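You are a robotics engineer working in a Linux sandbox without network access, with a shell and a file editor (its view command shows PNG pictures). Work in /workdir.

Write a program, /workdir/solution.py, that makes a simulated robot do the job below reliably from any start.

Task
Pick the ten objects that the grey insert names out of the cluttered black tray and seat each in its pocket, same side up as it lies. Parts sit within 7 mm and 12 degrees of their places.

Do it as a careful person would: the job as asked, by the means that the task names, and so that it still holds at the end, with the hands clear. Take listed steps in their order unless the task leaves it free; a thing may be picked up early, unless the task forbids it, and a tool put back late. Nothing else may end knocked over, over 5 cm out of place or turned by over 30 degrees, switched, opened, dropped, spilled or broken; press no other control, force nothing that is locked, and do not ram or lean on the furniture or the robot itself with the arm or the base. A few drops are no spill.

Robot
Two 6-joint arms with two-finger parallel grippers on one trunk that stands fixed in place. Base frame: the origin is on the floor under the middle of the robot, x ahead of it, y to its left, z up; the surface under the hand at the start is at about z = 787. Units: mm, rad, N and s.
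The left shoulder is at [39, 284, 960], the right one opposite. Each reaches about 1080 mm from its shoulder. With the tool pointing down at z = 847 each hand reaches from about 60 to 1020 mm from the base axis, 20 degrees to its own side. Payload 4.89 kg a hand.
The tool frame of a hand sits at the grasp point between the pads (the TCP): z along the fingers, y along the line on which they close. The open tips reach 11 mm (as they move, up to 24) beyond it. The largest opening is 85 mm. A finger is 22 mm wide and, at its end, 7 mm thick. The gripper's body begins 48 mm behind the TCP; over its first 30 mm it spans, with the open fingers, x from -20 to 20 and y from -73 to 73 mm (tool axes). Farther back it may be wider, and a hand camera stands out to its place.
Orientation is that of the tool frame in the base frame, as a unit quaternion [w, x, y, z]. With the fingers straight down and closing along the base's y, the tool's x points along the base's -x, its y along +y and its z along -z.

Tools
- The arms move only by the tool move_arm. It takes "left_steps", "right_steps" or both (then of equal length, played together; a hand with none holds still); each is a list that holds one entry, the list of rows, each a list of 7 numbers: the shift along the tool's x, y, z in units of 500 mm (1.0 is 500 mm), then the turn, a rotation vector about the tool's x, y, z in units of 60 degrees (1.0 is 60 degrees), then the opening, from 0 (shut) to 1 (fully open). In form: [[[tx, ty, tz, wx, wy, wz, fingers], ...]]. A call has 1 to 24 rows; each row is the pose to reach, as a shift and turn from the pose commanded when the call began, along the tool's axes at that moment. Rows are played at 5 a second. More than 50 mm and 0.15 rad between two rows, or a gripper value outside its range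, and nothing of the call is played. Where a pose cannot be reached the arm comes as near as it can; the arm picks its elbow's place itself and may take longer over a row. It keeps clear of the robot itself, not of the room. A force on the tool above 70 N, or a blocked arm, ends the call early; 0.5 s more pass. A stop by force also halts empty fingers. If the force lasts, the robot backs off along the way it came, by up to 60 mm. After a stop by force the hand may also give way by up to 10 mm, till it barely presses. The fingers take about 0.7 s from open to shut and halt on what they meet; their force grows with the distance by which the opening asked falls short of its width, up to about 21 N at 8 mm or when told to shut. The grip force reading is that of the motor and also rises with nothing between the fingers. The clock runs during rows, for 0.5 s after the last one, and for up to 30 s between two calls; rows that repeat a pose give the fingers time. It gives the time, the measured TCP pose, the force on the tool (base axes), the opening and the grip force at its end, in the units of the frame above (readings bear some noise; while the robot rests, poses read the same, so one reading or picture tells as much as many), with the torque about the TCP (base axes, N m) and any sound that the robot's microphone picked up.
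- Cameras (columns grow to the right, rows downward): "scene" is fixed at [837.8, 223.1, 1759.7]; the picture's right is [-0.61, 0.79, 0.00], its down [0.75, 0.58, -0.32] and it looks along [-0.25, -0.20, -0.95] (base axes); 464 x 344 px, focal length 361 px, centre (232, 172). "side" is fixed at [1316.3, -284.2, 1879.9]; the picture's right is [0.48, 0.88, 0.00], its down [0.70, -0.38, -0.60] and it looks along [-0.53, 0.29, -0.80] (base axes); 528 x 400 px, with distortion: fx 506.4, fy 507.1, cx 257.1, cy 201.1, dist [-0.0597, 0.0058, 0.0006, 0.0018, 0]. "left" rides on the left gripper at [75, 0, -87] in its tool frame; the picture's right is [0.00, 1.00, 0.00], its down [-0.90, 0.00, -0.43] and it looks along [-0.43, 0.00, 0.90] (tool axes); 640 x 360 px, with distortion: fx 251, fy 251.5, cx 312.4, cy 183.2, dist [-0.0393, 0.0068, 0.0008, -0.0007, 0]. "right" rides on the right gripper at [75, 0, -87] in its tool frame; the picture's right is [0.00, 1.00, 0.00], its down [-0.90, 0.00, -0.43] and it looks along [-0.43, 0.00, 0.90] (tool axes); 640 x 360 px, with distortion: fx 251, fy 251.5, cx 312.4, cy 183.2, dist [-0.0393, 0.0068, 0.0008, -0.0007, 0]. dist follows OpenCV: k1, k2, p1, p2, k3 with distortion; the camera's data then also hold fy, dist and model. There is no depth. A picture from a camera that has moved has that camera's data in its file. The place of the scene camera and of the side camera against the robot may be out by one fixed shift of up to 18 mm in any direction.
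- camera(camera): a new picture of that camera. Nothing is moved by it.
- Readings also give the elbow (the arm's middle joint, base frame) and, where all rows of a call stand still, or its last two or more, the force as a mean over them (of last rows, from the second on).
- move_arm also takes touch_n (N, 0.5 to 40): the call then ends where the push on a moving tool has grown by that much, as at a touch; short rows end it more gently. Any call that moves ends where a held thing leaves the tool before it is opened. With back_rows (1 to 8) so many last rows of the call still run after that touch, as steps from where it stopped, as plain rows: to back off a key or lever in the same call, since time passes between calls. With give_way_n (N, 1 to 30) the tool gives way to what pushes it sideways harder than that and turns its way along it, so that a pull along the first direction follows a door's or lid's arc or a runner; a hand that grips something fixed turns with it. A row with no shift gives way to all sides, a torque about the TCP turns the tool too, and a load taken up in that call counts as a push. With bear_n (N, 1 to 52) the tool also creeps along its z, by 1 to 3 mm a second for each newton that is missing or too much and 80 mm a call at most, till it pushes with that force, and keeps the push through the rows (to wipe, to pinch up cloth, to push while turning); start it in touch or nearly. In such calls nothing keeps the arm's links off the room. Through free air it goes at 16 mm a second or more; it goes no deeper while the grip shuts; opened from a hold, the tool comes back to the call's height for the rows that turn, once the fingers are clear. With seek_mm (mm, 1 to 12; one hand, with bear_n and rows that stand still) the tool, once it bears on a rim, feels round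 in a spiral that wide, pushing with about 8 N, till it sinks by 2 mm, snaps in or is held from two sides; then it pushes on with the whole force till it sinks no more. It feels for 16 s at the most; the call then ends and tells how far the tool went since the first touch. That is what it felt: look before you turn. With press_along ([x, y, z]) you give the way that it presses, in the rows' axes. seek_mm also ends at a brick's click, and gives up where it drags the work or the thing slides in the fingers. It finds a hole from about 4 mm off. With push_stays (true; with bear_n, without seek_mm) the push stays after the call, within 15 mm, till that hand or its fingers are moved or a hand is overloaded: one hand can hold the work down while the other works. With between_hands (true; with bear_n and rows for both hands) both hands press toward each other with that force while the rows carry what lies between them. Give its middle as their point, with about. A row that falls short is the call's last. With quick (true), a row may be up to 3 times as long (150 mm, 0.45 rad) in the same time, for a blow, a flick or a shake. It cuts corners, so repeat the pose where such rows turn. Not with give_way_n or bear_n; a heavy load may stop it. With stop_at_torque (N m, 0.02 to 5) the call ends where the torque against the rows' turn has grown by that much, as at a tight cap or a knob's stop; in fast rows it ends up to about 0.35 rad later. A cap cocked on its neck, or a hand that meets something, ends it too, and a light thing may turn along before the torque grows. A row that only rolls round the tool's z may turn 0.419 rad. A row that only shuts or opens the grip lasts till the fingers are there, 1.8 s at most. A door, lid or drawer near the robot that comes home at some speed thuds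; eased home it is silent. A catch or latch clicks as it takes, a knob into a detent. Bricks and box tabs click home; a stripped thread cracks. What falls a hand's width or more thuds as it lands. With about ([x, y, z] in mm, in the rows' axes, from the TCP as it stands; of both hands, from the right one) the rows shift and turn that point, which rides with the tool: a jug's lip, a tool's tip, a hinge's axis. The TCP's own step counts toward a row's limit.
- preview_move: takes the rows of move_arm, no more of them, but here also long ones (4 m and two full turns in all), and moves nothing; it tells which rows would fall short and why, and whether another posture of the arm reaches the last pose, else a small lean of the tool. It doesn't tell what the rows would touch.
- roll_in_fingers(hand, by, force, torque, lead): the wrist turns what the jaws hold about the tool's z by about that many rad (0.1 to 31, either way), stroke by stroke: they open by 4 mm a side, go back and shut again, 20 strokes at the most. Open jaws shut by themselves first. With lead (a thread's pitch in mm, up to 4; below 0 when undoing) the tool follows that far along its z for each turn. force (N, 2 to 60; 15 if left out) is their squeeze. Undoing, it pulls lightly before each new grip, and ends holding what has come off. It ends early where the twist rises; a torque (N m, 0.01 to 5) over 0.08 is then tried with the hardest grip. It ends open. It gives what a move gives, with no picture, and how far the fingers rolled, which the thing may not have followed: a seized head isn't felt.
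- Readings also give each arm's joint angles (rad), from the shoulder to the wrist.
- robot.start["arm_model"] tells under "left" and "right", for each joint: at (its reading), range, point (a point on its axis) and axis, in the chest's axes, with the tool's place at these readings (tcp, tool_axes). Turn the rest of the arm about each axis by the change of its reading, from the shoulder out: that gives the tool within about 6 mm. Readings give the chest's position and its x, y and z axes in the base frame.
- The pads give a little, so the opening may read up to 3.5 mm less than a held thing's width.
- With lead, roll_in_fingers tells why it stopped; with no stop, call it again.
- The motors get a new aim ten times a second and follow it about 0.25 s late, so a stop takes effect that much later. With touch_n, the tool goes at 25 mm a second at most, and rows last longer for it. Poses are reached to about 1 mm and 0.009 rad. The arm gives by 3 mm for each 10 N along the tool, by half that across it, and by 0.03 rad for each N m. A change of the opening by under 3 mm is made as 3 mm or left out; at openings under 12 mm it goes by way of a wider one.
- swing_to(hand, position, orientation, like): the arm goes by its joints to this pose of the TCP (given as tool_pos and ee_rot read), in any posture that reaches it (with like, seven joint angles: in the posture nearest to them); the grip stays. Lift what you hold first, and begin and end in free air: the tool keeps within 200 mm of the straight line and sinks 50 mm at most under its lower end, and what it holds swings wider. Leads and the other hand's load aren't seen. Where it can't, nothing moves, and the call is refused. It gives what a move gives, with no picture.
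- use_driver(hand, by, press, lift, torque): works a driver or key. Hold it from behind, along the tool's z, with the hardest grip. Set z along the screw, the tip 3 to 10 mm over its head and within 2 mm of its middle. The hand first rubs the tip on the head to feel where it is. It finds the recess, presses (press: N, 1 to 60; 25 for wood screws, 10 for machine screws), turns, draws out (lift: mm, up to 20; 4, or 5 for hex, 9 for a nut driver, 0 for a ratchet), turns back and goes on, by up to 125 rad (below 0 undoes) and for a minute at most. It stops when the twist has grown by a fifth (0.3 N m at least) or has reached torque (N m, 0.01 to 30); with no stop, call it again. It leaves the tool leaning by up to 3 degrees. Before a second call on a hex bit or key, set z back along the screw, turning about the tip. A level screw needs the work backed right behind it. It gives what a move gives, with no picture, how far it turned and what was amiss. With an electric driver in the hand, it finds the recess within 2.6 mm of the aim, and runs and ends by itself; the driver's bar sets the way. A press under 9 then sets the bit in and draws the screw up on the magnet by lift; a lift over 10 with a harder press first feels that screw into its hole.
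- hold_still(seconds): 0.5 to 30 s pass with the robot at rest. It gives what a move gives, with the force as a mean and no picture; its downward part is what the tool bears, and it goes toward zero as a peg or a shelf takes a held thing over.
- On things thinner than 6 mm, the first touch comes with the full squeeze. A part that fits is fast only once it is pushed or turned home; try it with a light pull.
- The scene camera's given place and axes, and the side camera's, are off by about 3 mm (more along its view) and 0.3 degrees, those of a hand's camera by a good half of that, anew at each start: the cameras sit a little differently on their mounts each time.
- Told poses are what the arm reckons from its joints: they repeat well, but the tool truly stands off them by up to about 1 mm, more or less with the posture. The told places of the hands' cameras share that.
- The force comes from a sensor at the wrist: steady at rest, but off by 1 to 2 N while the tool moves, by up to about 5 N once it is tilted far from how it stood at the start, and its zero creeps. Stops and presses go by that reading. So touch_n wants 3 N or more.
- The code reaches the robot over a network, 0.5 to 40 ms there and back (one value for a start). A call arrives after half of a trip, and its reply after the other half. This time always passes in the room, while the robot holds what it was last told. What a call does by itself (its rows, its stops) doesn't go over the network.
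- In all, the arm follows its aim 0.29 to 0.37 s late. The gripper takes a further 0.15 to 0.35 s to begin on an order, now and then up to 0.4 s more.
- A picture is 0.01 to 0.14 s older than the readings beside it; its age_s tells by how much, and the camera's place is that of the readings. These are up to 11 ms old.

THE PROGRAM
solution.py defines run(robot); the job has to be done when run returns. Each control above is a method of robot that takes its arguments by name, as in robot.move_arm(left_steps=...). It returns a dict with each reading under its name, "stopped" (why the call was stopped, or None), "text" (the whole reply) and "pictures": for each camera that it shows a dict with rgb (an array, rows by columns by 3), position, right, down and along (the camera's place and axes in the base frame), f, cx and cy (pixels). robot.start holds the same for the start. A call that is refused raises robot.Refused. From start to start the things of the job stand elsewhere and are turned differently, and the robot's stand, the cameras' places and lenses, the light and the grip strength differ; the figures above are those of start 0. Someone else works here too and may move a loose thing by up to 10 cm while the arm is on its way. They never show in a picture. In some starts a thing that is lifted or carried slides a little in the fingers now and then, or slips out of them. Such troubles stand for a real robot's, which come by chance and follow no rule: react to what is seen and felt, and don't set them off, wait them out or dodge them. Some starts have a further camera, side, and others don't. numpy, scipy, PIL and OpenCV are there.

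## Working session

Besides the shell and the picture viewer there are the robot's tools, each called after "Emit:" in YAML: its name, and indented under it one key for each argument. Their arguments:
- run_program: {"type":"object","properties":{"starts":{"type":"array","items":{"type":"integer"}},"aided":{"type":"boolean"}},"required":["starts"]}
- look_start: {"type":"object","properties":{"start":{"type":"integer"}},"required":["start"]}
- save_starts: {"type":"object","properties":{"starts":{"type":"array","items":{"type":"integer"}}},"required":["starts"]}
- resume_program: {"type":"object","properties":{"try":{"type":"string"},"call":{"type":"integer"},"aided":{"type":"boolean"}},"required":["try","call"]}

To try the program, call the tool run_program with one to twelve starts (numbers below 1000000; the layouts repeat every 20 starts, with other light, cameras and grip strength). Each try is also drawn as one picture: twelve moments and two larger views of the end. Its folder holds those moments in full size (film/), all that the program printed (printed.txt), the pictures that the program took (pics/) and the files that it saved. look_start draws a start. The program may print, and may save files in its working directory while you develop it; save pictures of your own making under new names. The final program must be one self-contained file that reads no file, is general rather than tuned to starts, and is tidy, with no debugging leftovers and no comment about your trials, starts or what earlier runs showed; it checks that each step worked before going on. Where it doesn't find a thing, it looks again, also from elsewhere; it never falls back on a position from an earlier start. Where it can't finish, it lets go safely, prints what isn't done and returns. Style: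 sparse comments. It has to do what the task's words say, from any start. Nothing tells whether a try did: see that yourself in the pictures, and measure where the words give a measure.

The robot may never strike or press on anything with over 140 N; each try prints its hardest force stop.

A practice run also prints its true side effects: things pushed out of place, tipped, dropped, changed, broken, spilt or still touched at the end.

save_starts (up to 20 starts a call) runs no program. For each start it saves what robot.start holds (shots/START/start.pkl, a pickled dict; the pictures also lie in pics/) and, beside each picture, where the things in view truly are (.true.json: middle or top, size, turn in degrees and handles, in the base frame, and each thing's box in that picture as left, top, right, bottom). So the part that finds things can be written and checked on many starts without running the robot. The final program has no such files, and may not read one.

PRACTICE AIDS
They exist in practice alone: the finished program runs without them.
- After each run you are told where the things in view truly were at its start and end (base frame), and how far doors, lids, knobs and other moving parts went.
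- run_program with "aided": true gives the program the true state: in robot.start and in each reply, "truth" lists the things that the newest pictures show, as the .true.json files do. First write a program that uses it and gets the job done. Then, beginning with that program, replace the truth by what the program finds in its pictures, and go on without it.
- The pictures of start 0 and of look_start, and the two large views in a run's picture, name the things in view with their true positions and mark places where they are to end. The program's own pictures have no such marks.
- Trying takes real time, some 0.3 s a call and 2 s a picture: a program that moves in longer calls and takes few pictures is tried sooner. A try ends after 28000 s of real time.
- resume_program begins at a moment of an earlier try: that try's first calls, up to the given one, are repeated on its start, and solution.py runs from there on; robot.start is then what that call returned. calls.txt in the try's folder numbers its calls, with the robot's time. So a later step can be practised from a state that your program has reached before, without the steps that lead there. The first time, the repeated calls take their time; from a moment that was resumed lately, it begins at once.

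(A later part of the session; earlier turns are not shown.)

View /workdir/view/a.png

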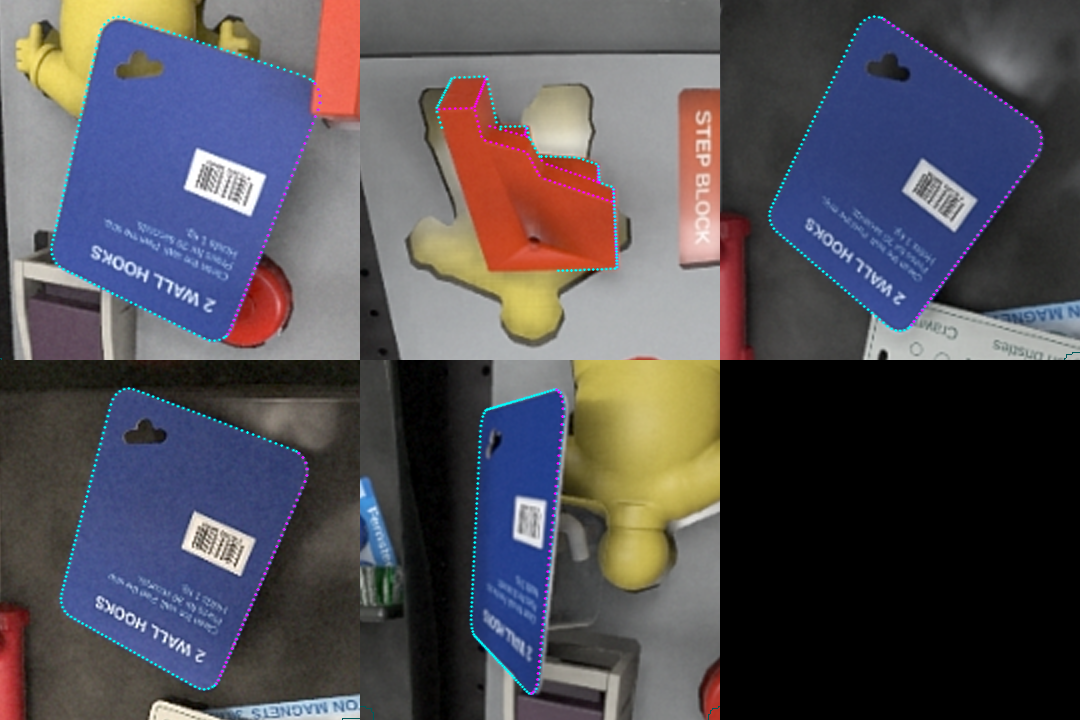

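```bash
cd /workdir && wc -l src/*.py && cat src/a_geom.py src/b_models.py
```

```text
  306 src/a_geom.py
  151 src/b_models.py
  333 src/c_vision.py
  167 src/d_arm.py
  348 src/e_plan.py
  538 src/f_job.py
 1843 total
"""Kitting: take the ten named parts out of the tray and seat each in its pocket of the insert.

Lengths are in mm. A pose is a 4 x 4 matrix in the base frame unless it is said otherwise.
"""
from collections import namedtuple
from contextlib import suppress
from functools import cached_property, lru_cache, partial
from itertools import product

import cv2
import numpy as np
from scipy import ndimage
from scipy.spatial import ConvexHull
from scipy.spatial.transform import Rotation

X, Y, Z = np.eye(3)
DOWN = np.diag([-1.0, 1.0, -1.0])


# ---------------------------------------------------------------- geometry

def unit(v):
    v = np.asarray(v, float)
    return v / (np.linalg.norm(v, axis=-1, keepdims=True) + 1e-12)


def spin(vector):
    return Rotation.from_rotvec(vector).as_matrix()


def turn(axis, degrees):
    return spin(unit(axis) * np.radians(degrees))


def rotvec(rotation):
    return Rotation.from_matrix(rotation[:3, :3]).as_rotvec()


def angle(a, b):
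    return np.degrees(np.arccos(np.clip(unit(a) @ unit(b), -1, 1)))


def swing(a, b):
    """The least rotation that takes direction a to b."""
    axis = np.cross(a, b)
    if np.linalg.norm(axis) < 1e-6:
        axis = np.cross(a, X if abs(a[0]) < 0.9 else Y)
    return turn(axis, angle(a, b))


def pose(position=(0, 0, 0), rotation=np.eye(3)):
    matrix = np.eye(4)
    matrix[:3, :3], matrix[:3, 3] = rotation, position
    return matrix


def inverse(frame):
    return pose(-frame[:3, 3] @ frame[:3, :3], frame[:3, :3].T)


def apply(frame, points):
    return np.asarray(points) @ frame[:3, :3].T + frame[:3, 3]


def shifted(frame, by):
    return pose(frame[:3, 3] + by, frame[:3, :3])


def ramp(value, low, high):
    return np.clip((value - low) / (high - low), 0, 1)


def plane_grid(xs, ys, z):
    return np.stack(np.broadcast_arrays(xs[:, None], ys[None, :], float(z)), -1)


def thinned(points, spacing):
    return points[np.unique(points // spacing, axis=0, return_index=True)[1]]


def sample(image, pixels, mode=cv2.INTER_LINEAR, outside=0):
    pixels = np.clip(pixels, -50, 5000).astype(np.float32)
    if pixels.ndim == 2:
        return sample(image, pixels[None], mode, outside)[0]
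    return cv2.remap(image, pixels, None, mode, borderValue=outside)


def fill_hull(image, pixels, value=1):
    corners = np.round(np.clip(pixels, -2000, 2000) * 16).astype(np.int32)
    cv2.fillConvexPoly(image, cv2.convexHull(corners), value, shift=4)


def rectangle(length, width):
    return np.array([(-1, -1), (1, -1), (1, 1), (-1, 1)]) * (length / 2, width / 2)


def polygon(radius, sides, phase=0.0):
    at = np.radians(phase + np.arange(sides) * 360 / sides)
    return radius * np.c_[np.cos(at), np.sin(at)]


def rounded(length, width, radius):
    arc = polygon(radius, 24, 7.5) / np.cos(np.radians(7.5))
    return arc + np.sign(arc) * (length / 2 - radius, width / 2 - radius)


def plus(span, arm):
    quarter = np.array([(span, -arm), (span, arm), (arm, arm)]) / 2
    return np.vstack([quarter @ turn(Z, 90 * k)[:2, :2].T for k in range(4)])


def symmetric(half):
    return np.vstack([half, np.array(half)[::-1] * (1, -1)])


# Convex solids, each given by its corner points.

def prism(outline, low, high, axis=2):
    return np.vstack([np.insert(np.array(outline, float), axis, end, axis=1) for end in (low, high)])


def box(x0, x1, y0, y1, z0, z1):
    return prism([(x0, y0), (x1, y0), (x1, y1), (x0, y1)], z0, z1)


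def lathe(*profile, sides=24):
    return np.vstack([np.insert(polygon(radius, sides), 2, z, axis=1) for radius, z in profile])


def ball(centre, radii):
    latitudes = np.radians(np.linspace(-80, 80, 9))
    return lathe(*zip(np.cos(latitudes), np.sin(latitudes)), sides=16) * radii + centre


def rod(start, end, radius, end_radius):
    along = np.subtract(end, start)
    points = lathe((radius, 0), (end_radius, np.linalg.norm(along)), sides=16)
    return points @ swing(Z, unit(along)).T + start


def pebble(centre, size, radius, roll=0.0):
    """A box with rounded edges, rolled about x."""
    signs = box(-1, 1, -1, 1, -1, 1)[:, None]
    bulge = unit(box(0, 1, 0, 1, 0, 1)[1:])
    points = signs * (np.divide(size, 2) - radius + radius * bulge)
    return points.reshape(-1, 3) @ turn(X, roll).T + centre


def both_sides(*solids):
    return [solid * (1, side, 1) for solid in solids for side in (1, -1)]


# Points along edges: direction, the normals of the two faces, the length stood for, the colour.
Edges = namedtuple("Edges", "point along face_a face_b length colour")


def edge_samples(segments, spacing):
    rows = []
    for start, end, face_a, face_b, colour in segments:
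        length = np.linalg.norm(end - start)
        count = max(1, round(length / spacing))
        for share in (np.arange(count) + 0.5) / count:
            point = start + share * (end - start)
            rows.append((point, unit(end - start), face_a, face_b, length / count, colour))
    return Edges(*map(np.array, zip(*rows)))


def subset(table, keep):
    return type(table)(*(column[keep] for column in table))


class Outline:
    """Flat loops with the material to the left of their direction, and walls of some depth below."""

    def __init__(self, loops, colour, spacing, depth=0.0):
        loops = [np.insert(np.array(loop, float), 2, 0, axis=1) for loop in loops]
        self.depth = depth
        self.edges = edge_samples([(a, b, Z, unit(np.cross(b - a, Z)), colour) for loop in loops
                                   for a, b in zip(loop, np.roll(loop, -1, 0))], spacing)

    def contour(self, view, frame):
        edges = self.edges
        sight = apply(inverse(frame), view.eye) - edges.point
        wall_pixels = view.focal[0] * self.depth * (sight * edges.face_b).sum(1) / (sight * sight).sum(1)
        edges = subset(edges, (wall_pixels <= 0) | (wall_pixels > 4))
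        return edges, edges.face_b, np.ones(len(edges.point), bool)


class Shape:
    """A union of coloured convex solids."""
    CELL, MARGIN = 2.0, 24.0

    def __init__(self, **solids):
        self.solids = [(colour, points) for colour, group in solids.items() for points in group]
        self.colours = list(solids)
        self.paints = [colour for colour in solids if colour != "clear"]
        self.corners = np.vstack([points for _, points in self.solids])
        self.low, self.high = self.corners.min(0), self.corners.max(0)
        self.middle = (self.low + self.high) / 2
        self.radius = np.linalg.norm(self.corners - self.middle, axis=1).max()
        self.grain = max(self.radius / 9, 4)

    @cached_property
    def planes(self):
        return [np.unique(ConvexHull(points).equations.round(4), axis=0) for _, points in self.solids]

    def depths(self, points):
        points = points.astype(np.float32)
        return np.array([(points @ planes[:, :3].T.astype(np.float32) + planes[:, 3].astype(np.float32)).max(1)
                         for planes in self.planes])

    @cached_property
    def edges(self):
        tables = []
        for index, (colour, points) in enumerate(self.solids):
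            hull = ConvexHull(points)
            normals = hull.equations[:, :3]
            segments = [(*points[np.delete(hull.simplices[a], k)], normals[a], normals[b], colour)
                        for (a, k), b in np.ndenumerate(hull.neighbors)
                        if a < b and normals[a] @ normals[b] < 0.99999]
            table = edge_samples(segments, 2.5)
            buried = (np.delete(self.depths(table.point), index, 0) < 0.3).any(0)
            tables.append(subset(table, ~buried))
        return Edges(*map(np.concatenate, zip(*tables)))

    @cached_property
    def field(self):
        xs, ys, zs = (np.arange(low - self.MARGIN, high + self.MARGIN, self.CELL)
                      for low, high in zip(self.low, self.high))
        layers = [self.depths(plane_grid(xs, ys, z).reshape(-1, 3)).min(0) for z in zs]
        return np.stack(layers, -1).reshape(len(xs), len(ys), len(zs))

    def distance(self, points):
        cells = (points - self.low + self.MARGIN) / self.CELL
        return ndimage.map_coordinates(self.field, cells.T, order=1, cval=self.MARGIN)

    @cached_property
    def inner(self):
        return np.argwhere(self.field < 0) * self.CELL + self.low - self.MARGIN

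    @cached_property
    def skin(self):
        """Points on the surface, a few mm apart."""
        near = np.argwhere((self.field > -1.7) & (self.field < 0.5)) * self.CELL + self.low - self.MARGIN
        return thinned(np.vstack([self.edges.point, near]), 5)

    @cached_property
    def coat(self):
        """Points on the coloured surfaces, close enough to fill a coarse silhouette, and the paint of each."""
        near = np.argwhere(np.abs(self.field + 0.2) < 1.2) * self.CELL + self.low - self.MARGIN
        near = thinned(near, 0.8 * self.grain)
        depths = np.array([self.depths(near)[[own == paint for own, _ in self.solids]].min(0) for paint in self.paints])
        return near[depths.min(0) < 1], depths.argmin(0)[depths.min(0) < 1]

    @cached_property
    def rests(self):
        """The directions, in its own axes, that can point up while it lies still; the steadiest first."""
        planes = ConvexHull(self.corners - self.inner.mean(0)).equations
        ups, heights = -planes[:, :3], -planes[:, 3]
        feet = -ups * heights[:, None]
        stable = (feet @ planes[:, :3].T + planes[:, 3]).max(1) < 0.05
        return ups[stable][np.argsort(heights[stable])]

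    def hides(self, points, eye):
        """Whether the shape stands between each of its points and the eye."""
        rays = unit(eye - points)
        hidden = np.zeros(len(points), bool)
        for planes in self.planes:
            slope = rays @ planes[:, :3].T + 1e-9
            reach = -(points @ planes[:, :3].T + planes[:, 3] + 0.2) / slope
            enter = np.where(slope < 0, reach, 0).max(1)
            leave = np.where(slope > 0, reach, np.inf).min(1)
            hidden |= leave > np.maximum(enter, 0)
        return hidden

    def draw(self, project, size, colour=None):
        mask = np.zeros(size, np.uint8)
        for own, points in self.solids:
            if own == colour or (colour is None and own != "clear"):
                fill_hull(mask, project(points))
        return mask

    def contour(self, view, frame):
        """The edges that show in the view, the way out from each, and which of them are outline."""
        edges, eye = self.edges, apply(inverse(frame), view.eye)
        seen_a, seen_b = (((eye - edges.point) * face).sum(1) > 0 for face in (edges.face_a, edges.face_b))
        sharp = (edges.face_a * edges.face_b).sum(1) < 0.6
        chosen = np.flatnonzero(((seen_a != seen_b) | (seen_a & sharp)) & (edges.colour != "clear"))
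        edges, rim, sharp = subset(edges, chosen), (seen_a != seen_b)[chosen], sharp[chosen]
        a_is_lower = (edges.face_a - edges.face_b) @ frame[2, :3] < 0
        side = np.where(a_is_lower[:, None], edges.face_a - edges.face_b, edges.face_b - edges.face_a)
        side[rim] = (edges.face_a + edges.face_b)[rim]
        out = unit(np.cross(edges.along, eye - edges.point))
        out *= np.sign((out * side).sum(1))[:, None]

        def project(points):
            return view.project(apply(frame, points))

        pixels = project(edges.point)
        beside = pixels + 1.8 * unit(project(edges.point + out) - pixels)
        for colour in self.colours:
            covered = sample(self.draw(project, view.size, colour), beside, cv2.INTER_NEAREST) > 0
            rim &= ~(covered & (edges.colour == colour))
        keep = rim | sharp
        keep[keep] = ~self.hides(edges.point[keep], eye)
        return subset(edges, keep), out[keep], rim[keep]


# ---------------------------------------------------------------- the kit

CARD, CARD_SIZE = np.array([-2.5, -1.5, 35.1]), np.array([112.0, 94.0, 0.0])
BLISTER = CARD + (7, 5, 0)

# The parts as they sit in their pockets. What is "clear" takes up room but is not looked for.
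SHAPES = {
    "spool": Shape(purple=[lathe((16, 0), (16, 6)), lathe((9, 5), (9, 31)), lathe((16, 30), (16, 36))]),
    "cross": Shape(white=[box(-16, 16, -6, 6, 0, 30), box(-6, 6, -16, 16, 0, 30)]),
    "hex": Shape(green=[prism(polygon(18, 6, 30), 0, 34)]),
    "tape": Shape(red=[lathe((17.5, 0), (21, 1.5), (22.5, 5), (22.5, 17), (21.6, 20.5), (19, 23), (15.5, 24))]),
    "statuette": Shape(brown=[
        box(-28.5, 28.5, -34.5, 34.5, 0, 13.5), lathe((19.5, 13), (13.5, 52)) + 6.5 * X,
        ball((6.5, 0, 49.5), (14, 19.5, 6.5)), ball((5.5, 0, 72), (15.5, 15.5, 15.5)),
        *both_sides(rod((7.5, 19, 52), (2.5, 21, 34), 5.5, 5.5), rod((2.5, 21, 36), (-20, 11, 36), 5, 5),
                    pebble((-12, 11, 22), (30, 10, 20), 3))]),
    "step block": Shape(orange=[
        box(-49, 10, -16.5, 16.5, 0, 16.5), box(-23, 10, -4, 16.5, 0, 31.5),
        prism([(-7.5, 0), (-4, 55.5), (1, 67), (10, 67), (10, 0)], -4, 16.5, axis=1),
        prism([(-40, 0), (-27, 35.5), (-13, 40), (49, 40), (49, 0)], -16.5, -3, axis=1),
        prism([(-31.3, 0), (3, 75), (49, 75), (49, 0)], -16.5, -3, axis=1)]),
    "figure": Shape(yellow=[
        ball((-1, 0, 21), (42.5, 31.5, 21)), ball((27.5, 0, 19.5), (14, 32, 14.5)),
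        ball((55, 0, 21.5), (16.5, 16, 16)), rod((34, 0, 21.5), (50, 0, 21.5), 13, 13),
        *both_sides(rod((-2, 10.5, 19), (-57, 25.5, 16), 19, 15.5), pebble((-64, 29, 18), (14.5, 23.5, 33), 4),
                    rod((25, 15.5, 19.5), (11.5, 45, 20.5), 13.5, 10), pebble((7.5, 53, 20.5), (15.5, 13, 8.5), 3),
                    rod((7, 49, 24), (-5.5, 49, 20.5), 2.8, 2.8))]),
    "connector": Shape(crimson=[
        rod((-60, 1.5, 13), (45, -0.5, 12.5), 13.2, 13.2), rod((-43, 2.5, 19), (-59, 9, 44.5), 9.5, 9.5),
        pebble((-15.5, -6.5, 23.5), (31.5, 17, 16.5), 3), pebble((52.5, -5, 24.5), (31.5, 26, 46), 6),
        pebble((37.5, 8, 6), (31, 14, 12), 2), pebble((-59.5, 1.5, 12), (13, 27, 24), 4)]),
    "stamp": Shape(
        white=[*both_sides(prism([(-34.5, 0), (-34.5, 36), (-1, 35.5), (31, 31), (31, 2.5), (-1, 0)], 24.5, 30, 1)),
               box(-34.5, -25.5, -26, 26, 32, 36), box(-34.5, -25.5, -26, 26, 0, 4)],
        plum=[prism([(-14, 1), (-14, 34.5), (35, 33), (35, 0)], -23.5, 23.5, axis=1)],
        clear=[box(35, 43, -22.5, 22.5, 2, 31), box(-23, -14, -19, 19, 4, 30)]),
    "hook pack": Shape(blue=[prism(rounded(*CARD_SIZE[:2], 9), 0.4, 0.9) + CARD],
                       clear=[prism(rectangle(55, 47), -CARD[2], -0.6) + BLISTER]),
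}

# Turns about z, in degrees, that leave a part as it was.
SYMMETRY = {"spool": 15, "tape": 15, "hex": 60, "cross": 90}
ROUND = ("spool", "tape")
PACK = "hook pack"
UNDER_CARD = Shape(clear=[prism(rounded(*CARD_SIZE[:2], 9), -CARD[2], 0.9) + CARD])

# Where the pads close, along which axis, on what width, how far the tips pass that point, and how poor a grip it is.
Grip = namedtuple("Grip", "centre axis width depth cost")
GRIPS = {
    "spool": [Grip((0, 0, 30), Y, 32, 12, 0), Grip((0, 0, 32), Y, 32, 6, 0.5), Grip((6, 0, 18), Z, 36, 5, 1)],
    "cross": [Grip((0, 0, 25), Y, 32, 9, 0), Grip((0, 0, 25), unit(X + Y), 31, 6, 1), Grip((6, 0, 15), Z, 30, 5, 1)],
    "hex": [Grip((0, 0, 26), X, 31, 9, 0), Grip((0, 0, 26), Y, 36, 5, 0.8), Grip((6, 0, 17), Z, 34, 5, 1)],
    "tape": [Grip((0, 0, 15), Y, 44.5, 6, 0), Grip((6, 0, 15), Y, 44.5, 6, 0.4), Grip((0, 0, 17.5), Y, 44.5, 5, 0.7),
             Grip((8, 0, 12), Z, 24, 7, 1)],
    "statuette": [Grip((5, 0, 46), Y, 52, 8, 0), Grip((6.5, 0, 48), X, 28, 6, 1.5),
                  *(Grip((5.5, 0, 72), turn(Z, heading) @ Y, 31, 9, 2) for heading in range(0, 180, 30))],
    "step block": [Grip((3, 0, 58), Y, 33, 11, 0), Grip((27, -9.7, 64), Y, 13.7, 10, 1), Grip((0, 0, 10), Y, 33, 8, 2),
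                   Grip((24, -9.7, 68), X, 49, 8, 3), Grip((3, 8, 52), X, 14.5, 5, 3)],
    "figure": [Grip((-10, 0, 21), Y, 66, 6, 0), Grip((55, 0, 22), Y, 32, 7, 4),
               *(Grip((-3, 10 * side, 21), Z, 41, 8, 4) for side in (1, -1))],
    "connector": [Grip((11, 0, 15), Y, 27, 7, 0), Grip((-12, -6.5, 29), Y, 18, 3.5, 3), Grip((50, -5, 40), Y, 26, 9, 1),
                  Grip((11, 0, 12.7), Z, 27, 6, 1), Grip((52.5, -5, 38), X, 31.5, 6, 2.5)],
    "stamp": [Grip((7, 0, 28), Y, 60, 11, 0), Grip((7, 0, 29), Y, 60, 6, 0.5), Grip((7, 0, 12), Y, 60, 6, 1),
              *(Grip((-2, 19 * side, 17.5), Z, 35, 8, 2) for side in (1, -1))],
    "hook pack": [Grip(CARD + (-55, 3, 0), Z, 0.8, 22, 0)],
}

FIGURE_POCKET = symmetric([
    (74, 2.8), (68.5, 13), (57.4, 18.8), (51.5, 18.6), (46.2, 16.7), (42.5, 18.2), (25.8, 49.3), (19.5, 53.7),
    (17.5, 59.7), (14.3, 62.2), (0.5, 62.4), (-9, 53.2), (-10.5, 47.2), (-4.3, 40), (-4.5, 37.5), (-7.5, 35.5),
    (-13.4, 35.4), (-43.5, 41.8), (-49.8, 44.3), (-56, 43), (-68, 44.3), (-72.2, 42), (-74.3, 39), (-73.7, 18.2),
    (-66.3, 13), (-62.2, 7.4), (-52, 3.7), (-50, 0.5)])

# Each pocket's middle on the insert, its outline and the colour of its floor.
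Pocket = namedtuple("Pocket", "centre outline colour")
POCKETS = {
    "spool": Pocket((150, 92), polygon(18.5, 24), "purple"),
    "cross": Pocket((150, 10), plus(36.6, 16.6), "white"),
    "hex": Pocket((80, -8), polygon(20.4, 6, 30), "green"),
    "tape": Pocket((5, -8), polygon(26.2, 32), "red"),
    "statuette": Pocket((150, -98), rectangle(63.6, 75.6), "brown"),
    "step block": Pocket((-130, 40), rectangle(104.6, 39.6), "orange"),
    "figure": Pocket((-112, -72), FIGURE_POCKET, "yellow"),
    "connector": Pocket((-112, 112), rectangle(142.6, 42.6), "crimson"),
    "stamp": Pocket((32, -98), rectangle(93.6, 66.6), "white"),
    "hook pack": Pocket((40, 90), rectangle(77.6, 65.6), "blue"),
}

TABLE_Z, BOARD_Z, FLOOR_Z, POCKET_Z, INSERT_Z, RIM_Z, CLUTTER_Z = 787.0, 800.0, 803.0, 806.0, 819.0, 862.0, 890.0
INSERT_EDGE = rectangle(400, 300)
BOARD_FRONT, BOARD_SIDES = -205.0, (-640.0, 130.0)
TRAY_FLOOR, TRAY_SLOPE, TRAY_TAPER = np.array([215.0, 178.0]), 0.5, 1.4e-4
TRAY_EDGE = np.array([(x, y * (1 + TRAY_TAPER * x)) for x, y in rounded(501, 418.7, 33)])
INSERT = Outline([INSERT_EDGE] + [pocket.outline[::-1] + pocket.centre for pocket in POCKETS.values()],
                 "grey", 4, INSERT_Z - POCKET_Z)
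POCKET_FLOORS = [Shape(**{pocket.colour: [prism(pocket.outline + pocket.centre, POCKET_Z - INSERT_Z, -10)]})
                 for pocket in POCKETS.values()]
TRAY = Outline([TRAY_EDGE], "black", 8)


# ---------------------------------------------------------------- the gripper, in its tool frame

WIDEST = 85.0
CAMERA_MOUNT = pose((75, 0, -87), turn(Y, -25.5) @ turn(Z, 90))

# The open fingers' outline as their own camera sees it, drawn on a plane through them.
FINGER_PLANE = pose((6, 0, 0), np.array([Z, Y, -X]).T)
FINGERS = Outline([symmetric([
    (-70, 9), (-39.5, 36.5), (-39.3, 34.2), (-10.5, 34.2), (-3.6, 36.4), (12.1, 43.1), (14.4, 44.9), (14.3, 52.7),
    (5.4, 52.7), (5.4, 55), (0.6, 56.9), (-22.8, 56.9), (-25.2, 60.1), (-27.8, 61.2), (-30.4, 61.3), (-32.8, 68.2),
    (-30.3, 71.5), (-29.7, 75.2), (-31.2, 78.7), (-33.6, 80.6), (-36.8, 81), (-70, 77)])], "black", 1.5)


def tip_length(opening):
    """How far the finger tips reach beyond the TCP."""
    return np.sqrt(57.15 ** 2 - (opening / 2 - 4.9) ** 2) - 32.3


@lru_cache(maxsize=None)
def finger_solids(opening):
    gap, tip = opening / 2, tip_length(opening)
    knuckle = (0, np.interp(gap, (0, 17, 42), (54, 58, 61)), np.interp(gap, (0, 17, 42), (-62, -74, -90)))
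    joint = prism(polygon(8, 8), -14, 14, axis=0)
    return [box(-20, 20, -40, 40, -100, -62)] + both_sides(
        box(-11, 11, gap, gap + 7, tip - 38, tip), box(-8, 8, gap + 7, gap + 13, tip - 38, tip - 8),
        prism([(gap, tip - 38), (gap + 15, tip - 38), (gap + 31, tip - 48), (20, -88), (6, -80)], -17, 17, axis=0),
        np.vstack([joint + (0, gap + 24, tip - 48), joint + knuckle]))


WRIST_SOLIDS = [box(37, 100, -15, 15, -125, -80), box(-54, -28, -20, 20, -120, -80),
                lathe((38, -90), (42, -240), sides=12)]


def wire_points(solids, spacing):
    """Points along the edges of solids and across their faces."""
    points = []
    for corners in solids:
        for triangle in corners[ConvexHull(corners).simplices]:
            for a, b in zip(triangle, np.roll(triangle, 1, 0)):
                points.append(np.linspace(a, b, 2 + int(np.linalg.norm(a - b) / spacing)))
    return np.unique(np.vstack(points).round(1), axis=0)


WRIST_POINTS = wire_points(WRIST_SOLIDS, 16)


@lru_cache(maxsize=None)
def finger_points(opening):
    return wire_points(finger_solids(opening), 9)
```

```bash
cd /workdir && cat src/e_plan.py
```

```text
# ---------------------------------------------------------------- the scene, and how to move a part in it

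@lru_cache(maxsize=None)
def pocket_chart():
    chart = np.zeros((300, 400), np.uint8)
    for pocket in POCKETS.values():
        cv2.fillPoly(chart, [np.round(pocket.outline + pocket.centre + INSERT_EDGE[2]).astype(np.int32)], 1)
    return grow(chart, 3)


class Scene:
    def __init__(self):
        self.insert = self.tray = None
        self.parts = {}
        self.cleared = np.zeros((len(MAP_X), len(MAP_Y)), np.uint8)

    def others(self, name):
        return [(SHAPES[other], frame) for other, frame in self.parts.items() if other != name]

    def place(self, name):
        return self.insert @ pose((*POCKETS[name].centre, POCKET_Z - INSERT_Z))

    def is_seated(self, name):
        distance, degrees = misfit(name, self.parts[name], self.place(name)) if name in self.parts else (np.inf, 0)
        return distance < {PACK: 3.2, "stamp": 4.5}.get(name, 5.5) and degrees < 8

    def on_insert(self, frame):
        return self.beyond_insert(frame[:3, 3]) < 0

    def in_tray(self, point):
        return self.beyond_tray_floor(point) < 35

    def beyond_insert(self, points):
        return (np.abs(apply(inverse(self.insert), points)[..., :2]) - INSERT_EDGE[2]).max(-1)

    def beyond_tray_floor(self, points):
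        x, y, _ = np.moveaxis(apply(inverse(self.tray), points), -1, 0)
        return np.maximum(np.abs(x) - TRAY_FLOOR[0], np.abs(y) - TRAY_FLOOR[1] * (1 + TRAY_TAPER * x))

    def ground(self, points):
        """The height of the furniture under each point, with the pockets taken as filled."""
        insert, tray = self.beyond_insert(points), self.beyond_tray_floor(points)
        in_tray = np.clip(FLOOR_Z + tray / TRAY_SLOPE, FLOOR_Z, RIM_Z)
        x, y, _ = np.moveaxis(apply(inverse(self.insert), points), -1, 0)
        on_board = (x > BOARD_FRONT) & (y > BOARD_SIDES[0]) & (y < BOARD_SIDES[1])
        return np.select([tray < 44, insert < 0, on_board], [in_tray, INSERT_Z, BOARD_Z], TABLE_Z)

    def above_ground(self, points):
        gaps = points[:, 2] - self.ground(points)
        tray = self.beyond_tray_floor(points)
        return np.where((tray > 0) & (tray < 30), 0.45 * gaps, gaps).min()

    def from_parts(self, points, without):
        gaps = [gap_to(shape, frame, points) for shape, frame in self.others(without)]
        return min(gaps, default=Shape.MARGIN)

    def floor(self, points):
        """Like the ground, but with the pockets open and a little wider than they are."""
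        x, y = np.clip(apply(inverse(self.insert), points)[..., :2] + INSERT_EDGE[2], 0, (399, 299)).astype(int).T
        return self.ground(points) - (INSERT_Z - POCKET_Z) * pocket_chart()[y, x].T

    def plausibility(self, name, frame):
        """From 0 for a pose in which a part would be sunk in something or afloat, to 1."""
        skin = apply(frame, SHAPES[name].skin)
        tray = self.beyond_tray_floor(skin)
        certainty = np.select([tray < 0, tray < 28, tray < 50], [1, 0.2, 0], 1)
        between = self.from_parts(skin, name)
        sunk = min(np.percentile((skin[:, 2] - self.floor(skin)) * certainty, 2), 0.6 * between)
        afloat = ramp(min(self.above_ground(skin), between), 7, 14)
        return ramp(sunk, -12, -4) * (1 - afloat * (0.1 if self.in_tray(frame[:3, 3]) else 0.4))

    def is_cluttered(self, points):
        """Unknown things may stand in the tray and on the insert's other side."""
        away = (points - self.insert[:3, 3]) @ unit((self.insert - self.tray)[:3, 3] * (1, 1, 0))
        return (self.beyond_tray_floor(points) < 0) | ((self.beyond_insert(points) > 25) & (away > 90))

    def above_clutter(self, points):
        return (points[self.is_cluttered(points), 2] - CLUTTER_Z).min(initial=50)

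    def relief(self, name):
        """Charts of the height that a carried part has to stay above, and of how bad a fall would be there."""
        cells, size = plane_grid(MAP_X, MAP_Y, 0), SHAPES[name].radius / MAP_CELL
        cluttered, ground = self.is_cluttered(cells), self.ground(cells)
        hazard = 0.3 + 0.5 * (ground > INSERT_Z) + 2.5 * (cluttered & (grow(self.cleared, 6) == 0))
        height = np.where(cluttered | (self.beyond_tray_floor(cells) < 25), CLUTTER_Z, ground)
        for shape, frame in self.others(name):
            skin = apply(frame, shape.skin)
            np.maximum.at(height, map_cells(skin), skin[:, 2])
            hazard[map_cells(skin)] = 1.2
        hazard += 0.006 * (ndimage.maximum_filter(height, round(2 * size + 5)) - ground)
        return ndimage.maximum_filter(height, 5), ndimage.gaussian_filter(hazard, 2 + 0.3 * size)

    def lift(self, name, frame):
        """The rise that takes a part clear of what lies round it."""
        point = middle(name, frame)
        around = CLUTTER_Z + 12 if self.in_tray(point) else self.ground(point) + 30
        return max(around - lowest(name, frame), 30) * Z

    def stand(self, shape, point, attitude):
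        frame = pose(point - attitude @ shape.middle, attitude)
        skin = apply(frame, np.vstack([shape.corners, shape.skin]))
        floor = FLOOR_Z if self.in_tray(point) else self.floor(skin)
        return shifted(frame, (floor - skin[:, 2]).max() * Z)


def map_cells(points):
    return tuple(np.clip(np.rint((points[..., k] - axis[0]) / MAP_CELL), 0, len(axis) - 1).astype(int)
                 for k, axis in enumerate((MAP_X, MAP_Y)))


def safest_way(hazard, start, end):
    """The corners of the way of three legs that gathers the least hazard."""
    low, high = np.sort([start[:2], end[:2]], 0)
    lattice = plane_grid(np.arange(high[0], low[0] - 150, -30), np.linspace(low[1], high[1], 10), 0)
    corners = np.vstack([start[:2], end[:2], lattice.reshape(-1, 3)[:, :2]])
    legs = corners[None] - corners[:, None]
    passed = corners[:, None] + np.linspace(0.025, 0.975, 20)[:, None, None, None] * legs
    costs = hazard[map_cells(passed)].mean(0) * np.linalg.norm(legs, axis=2)
    first, second = np.unravel_index((costs[0][:, None] + costs + costs[1]).argmin(), costs.shape)
    return corners[[0, first, second, 1]]


def gap_to(shape, frame, points):
    points = apply(inverse(frame), points)
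    near = points[np.linalg.norm(points - shape.middle, axis=1) < shape.radius + Shape.MARGIN]
    return shape.distance(near).min(initial=Shape.MARGIN)


def equivalents(name, frame):
    return [frame @ pose(rotation=turn(Z, heading)) for heading in range(0, 360, SYMMETRY.get(name, 360))]


def lowest(name, frame):
    return apply(frame, SHAPES[name].corners)[:, 2].min()


def middle(name, frame):
    return apply(frame, SHAPES[name].middle)


def misfit(name, frame, goal):
    """How far a part is from a pose, in mm and in degrees."""
    if name in ROUND:
        degrees = angle(frame[:3, 2], goal[:3, 2])
    else:
        degrees = min(np.degrees(np.linalg.norm(rotvec(turn(Z, heading) @ goal[:3, :3].T @ frame[:3, :3])))
                      for heading in range(0, 360, SYMMETRY.get(name, 360)))
    return np.linalg.norm(middle(name, frame) - middle(name, goal)), degrees


def tilt_from(name, frame, attitude):
    """By how many degrees a part has to tip to have the same side up as in that attitude."""
    return min(angle(frame[2, :3], turn(Z, heading) @ attitude[2]) for heading in range(0, 360, SYMMETRY.get(name, 360)))


def turning_cost(frame, goal):
    return 0.6 * np.linalg.norm(rotvec(goal @ inverse(frame)))


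def tightness(gap, roomy=7.0, limit=-0.5):
    return np.inf if gap < limit else 2.5 * ramp(gap, roomy, limit) ** 2


def holds(name, frame):
    """Each way to take the part as it lies: the grip, and the tool's pose in the part's frame."""
    found, up = {}, frame[2, :3]
    for grip in GRIPS[name]:
        for heading in range(0, 360, SYMMETRY.get(name, 360)):
            centre = turn(Z, heading) @ grip.centre
            for closing in turn(Z, heading) @ grip.axis * [[1], [-1]]:
                if abs(closing @ up) > 0.75:
                    continue
                down = unit(closing * (closing @ up) - up)
                for lean in np.radians([0, 8, -8, 16, -16, 24, -24, 32, -32, 42, -42, 50, -50, 56, -56]):
                    along = np.cos(lean) * down + np.sin(lean) * np.cross(closing, down)
                    hold = pose(centre + along * (grip.depth - tip_length(grip.width)),
                                np.array([np.cross(closing, along), closing, along]).T)
                    found[(hold.round(3) + 0.0).tobytes()] = grip, hold
    return list(found.values())


Plan = namedtuple("Plan", "cost arm grip hold opening sidestep goal")


class Planner:
    """Chooses the arm, the hold and the way out for one part."""

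    def __init__(self, scene, name, failed=()):
        self.scene, self.name, self.shape, self.failed = scene, name, SHAPES[name], failed

    def crowding(self, tool, opening):
        """The cost of coming straight down to this pose past the other parts and the clutter."""
        scene, fingers, wrist = self.scene, apply(tool, finger_points(opening)), apply(tool, WRIST_POINTS)
        swept = np.vstack([fingers, fingers + 12 * Z, fingers + 28 * Z, wrist])
        gap = scene.from_parts(swept, self.name)
        if self.name != PACK and PACK in scene.parts:
            gap = min(gap, gap_to(UNDER_CARD, scene.parts[PACK], fingers))
        return (tightness(gap) + tightness(scene.above_ground(wrist), 20, 4)
                + tightness(scene.above_clutter(wrist), 0, -22))

    def sidestep(self, frame):
        """The least level shift that frees the part from under others, or None."""
        skin = apply(frame, self.shape.skin)
        lying = self.scene.from_parts(skin, self.name)
        for distance in (0, 10, 18, 26):
            options = []
            for shift in np.insert(polygon(distance, 16 if distance else 1), 2, 0, axis=1):
                rising = np.vstack([skin + shift + height * Z for height in (5, 12, 20, 32, 48)])
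                sliding = np.vstack([skin + shift / 2, skin + shift]) + 2 * Z
                if distance == 0 or (self.scene.from_parts(sliding, self.name) > min(lying, 2) - 1
                                     and self.scene.above_ground(sliding) > -1):
                    options.append((self.scene.from_parts(rising, self.name), shift))
            gap, shift = max(options, key=lambda option: option[0], default=(-np.inf, None))
            if gap > (3 if distance else min(lying - 1.5, 1.5)):
                return shift
        return None

    def entry(self, frame, grip, hold):
        """The cost of reaching round the part, and the best opening for it."""
        tool, options = frame @ hold, []
        for margin, cost in ((15, 0), (11, 0.25), (8, 0.6)):
            opening = round(grip.width + margin)
            fingers = apply(tool, finger_points(opening))
            cost += 1.6 * tightness(self.scene.above_ground(fingers), 5, -3)
            cost += tightness(gap_to(self.shape, frame, np.vstack([fingers, apply(tool, WRIST_POINTS)])), 2, -2)
            options.append((cost + self.crowding(tool, opening) if cost < np.inf else cost, opening))
            if options[-1][0] < 0.25:
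                break
        return min(options)

    def release(self, goal, hold, width):
        """How far above the goal the fingers have to let go, and the cost of that."""
        tool, opening = goal @ hold, round(min(width + 10, WIDEST))
        short = max(1.5 - self.scene.above_ground(apply(tool, finger_points(round(width)))), 0)
        return short, 0.4 * tightness(11 - short, 8, 0) + self.crowding(shifted(tool, short * Z), opening)

    def carry(self, arm, held, end):
        """Tool poses that bring the held part over a tool pose, low and over even ground as far as may be."""
        height, hazard = self.scene.relief(self.name)
        start, clearance = arm.tool, 10 + 0.25 * self.shape.radius
        corners = safest_way(hazard, middle(self.name, start @ held), middle(self.name, end @ held))
        run = np.r_[0, np.linalg.norm(np.diff(corners, axis=0), axis=1).cumsum()]
        body = np.vstack([apply(held, self.shape.skin), finger_points(round(arm.width)), WRIST_POINTS])
        tools = [start] + arm.between(start, end, np.inf, int(run[-1] / 40) + 1)
        for index, gone in enumerate(np.linspace(0, run[-1], len(tools))):
            over = [np.interp(gone, run, column) for column in corners.T] + [INSERT_Z]
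            tool = shifted(tools[index], over - middle(self.name, tools[index] @ held))
            points = apply(tool, body)
            tools[index] = shifted(tool, ((height[map_cells(points)] - points[:, 2]).max() + clearance) * Z)
        tools[-1] = arm.raised(tools[-1], end[2, 3] + 34 + clearance)
        levels = ndimage.grey_closing(ndimage.maximum_filter1d([tool[2, 3] for tool in tools], 3), 3)
        return [arm.raised(tool, level) for tool, level in zip(tools, levels)]

    def plan(self, frame, goals, arms, limit):
        """The cheapest way to one of the (cost, pose) goals, if any costs less than the limit."""
        sidestep, options = self.sidestep(frame), holds(self.name, frame)
        if sidestep is None or not options or not goals:
            return None
        in_part = np.array([hold for _, hold in options])

        def effort(arm, at):
            tools = at @ in_part
            tilt = np.degrees(np.arccos(np.clip(-tools[:, 2, 2], -1, 1)))
            return (np.maximum(arm.strain(tools), arm.strain(pose(100 * Z) @ tools))
                    + np.where(tilt < 58, 0.01 * tilt + (tilt / 42) ** 2, np.inf))

        own = np.array([grip.cost + sum(2.5 for bad in self.failed if np.abs(bad - hold)[:3, :3].max() < 0.3
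                                        and np.abs(bad - hold).max() < 5) for grip, hold in options])
        costs = np.array([own + effort(arm, frame)
                          + [cost + turning_cost(frame, goal) + effort(arm, goal) for cost, goal in goals]
                          for arm in arms])
        best, entries, releases = None, {}, 0
        for index in zip(*np.unravel_index(np.argsort(costs, axis=None), costs.shape)):
            if costs[index] >= limit or releases > 300:
                break
            arm, goal, (grip, hold) = arms[index[0]], goals[index[1]][1], options[index[2]]
            if index[2] not in entries:
                entries[index[2]] = self.entry(frame, grip, hold)
            cost, opening = entries[index[2]]
            cost += costs[index]
            if cost < limit:
                releases += 1
                cost += self.release(goal, hold, grip.width)[1]
            if cost < limit:
                best, limit = Plan(cost, arm, grip, hold, opening, sidestep, goal), cost - 0.15
        return best


class PackPlanner(Planner):
    """The pack's card is too wide for the jaws. They come at a slant round its hanger edge, and as they shut and
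    rise the card swings into line with them. It is set down far end first, and then nudged to the middle."""
    GRIP, OPENING = GRIPS[PACK][0], 36
    IN_LINE = np.array([Y, Z, X]).T
    DIPPED = pose((BLISTER[0] + 20, -1, 0), turn(Y, 36)) @ pose(-(BLISTER[0] + 27.5) * X)
    BACK = pose(-45 * Z)

    @classmethod
    def round_edge(cls, roll, slant=45):
        return (pose(cls.GRIP.centre, turn(Y, slant) @ cls.IN_LINE)
                @ pose((0, cls.OPENING / 2 - 3, cls.GRIP.depth - tip_length(cls.OPENING)), turn(Z, roll)))

    @classmethod
    def swung(cls, roll):
        return pose(cls.GRIP.centre, cls.IN_LINE) @ pose((cls.GRIP.depth - tip_length(0)) * Z, turn(Z, roll))

    def sidestep(self, frame):
        return -35 * frame[:3, 0] * self.scene.in_tray(frame[:3, 3])

    def plan(self, frame, goals, arms, limit):
        best, sidestep = None, self.sidestep(frame)
        for roll, slant in product((0, 180), (45, 30, 15, 0)):
            hold = self.round_edge(roll, slant)
            tool = frame @ hold
            entry = tightness(self.scene.above_ground(apply(tool, finger_points(self.OPENING))), 5, -1)
            entry += max(self.crowding(shifted(tool, by), self.OPENING) for by in (0, sidestep + 10 * Z))
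            entry += tightness(60 - angle(tool[:3, 2], -Z), 12, 0) + 0.01 * slant
            for arm, (cost, goal) in product(arms, goals):
                tools = np.array([tool, goal @ self.round_edge(roll), goal @ self.DIPPED @ self.swung(roll)])
                cost += entry + np.maximum(arm.strain(tools), arm.strain(pose(110 * Z) @ tools)).mean()
                cost += turning_cost(frame, goal) + (self.crowding(tools[1], self.OPENING) if cost < limit else 0)
                if cost < limit:
                    best, limit = Plan(cost, arm, self.GRIP, hold, self.OPENING, sidestep, goal), cost
        return best

    def nudge(self, frame, arms):
        """The arm and the two tool poses of a push with shut fingers on the card's edge, if it is near its place."""
        place = self.scene.place(PACK)
        lying = inverse(place) @ frame
        off = (apply(lying, BLISTER * (1, 1, 0)) - BLISTER)[:2]
        if np.abs(off).max() > 24 or abs(rotvec(lying)[2]) > np.radians(7) or angle(lying[:3, 2], Z) > 25:
            return None
        axis = np.where(off > 4, 20 + off, np.abs(off)).argmax()
        way, along = -np.sign(off[axis]) * np.eye(3)[axis], np.eye(3)[1 - axis]
        best, limit = None, 12
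        for arm, heading, aside in product(arms, range(0, 360, 90), (0, -10, 10)):
            rotation = turn(Z, heading) @ DOWN
            narrow = abs(rotation[:, 0] @ way)
            edge = CARD - way * CARD_SIZE / 2 + along * (BLISTER - CARD + aside)
            stand_off = tip_length(0) * Z - (6 + 5 * narrow) * way - 6 * Z
            end = place @ pose(edge + along * (*off, 0) + stand_off, rotation)
            start = shifted(end, place[:3, :3] @ way * (min((apply(lying, edge) - edge) @ way, 0) - 9))
            cost = (arm.strain(np.array([start, shifted(start, 80 * Z)])).max() + self.crowding(start, 0)
                    + 0.3 * narrow + 0.05 * abs(aside))
            if cost < limit:
                best, limit = (arm, start, end), cost
        return best
```

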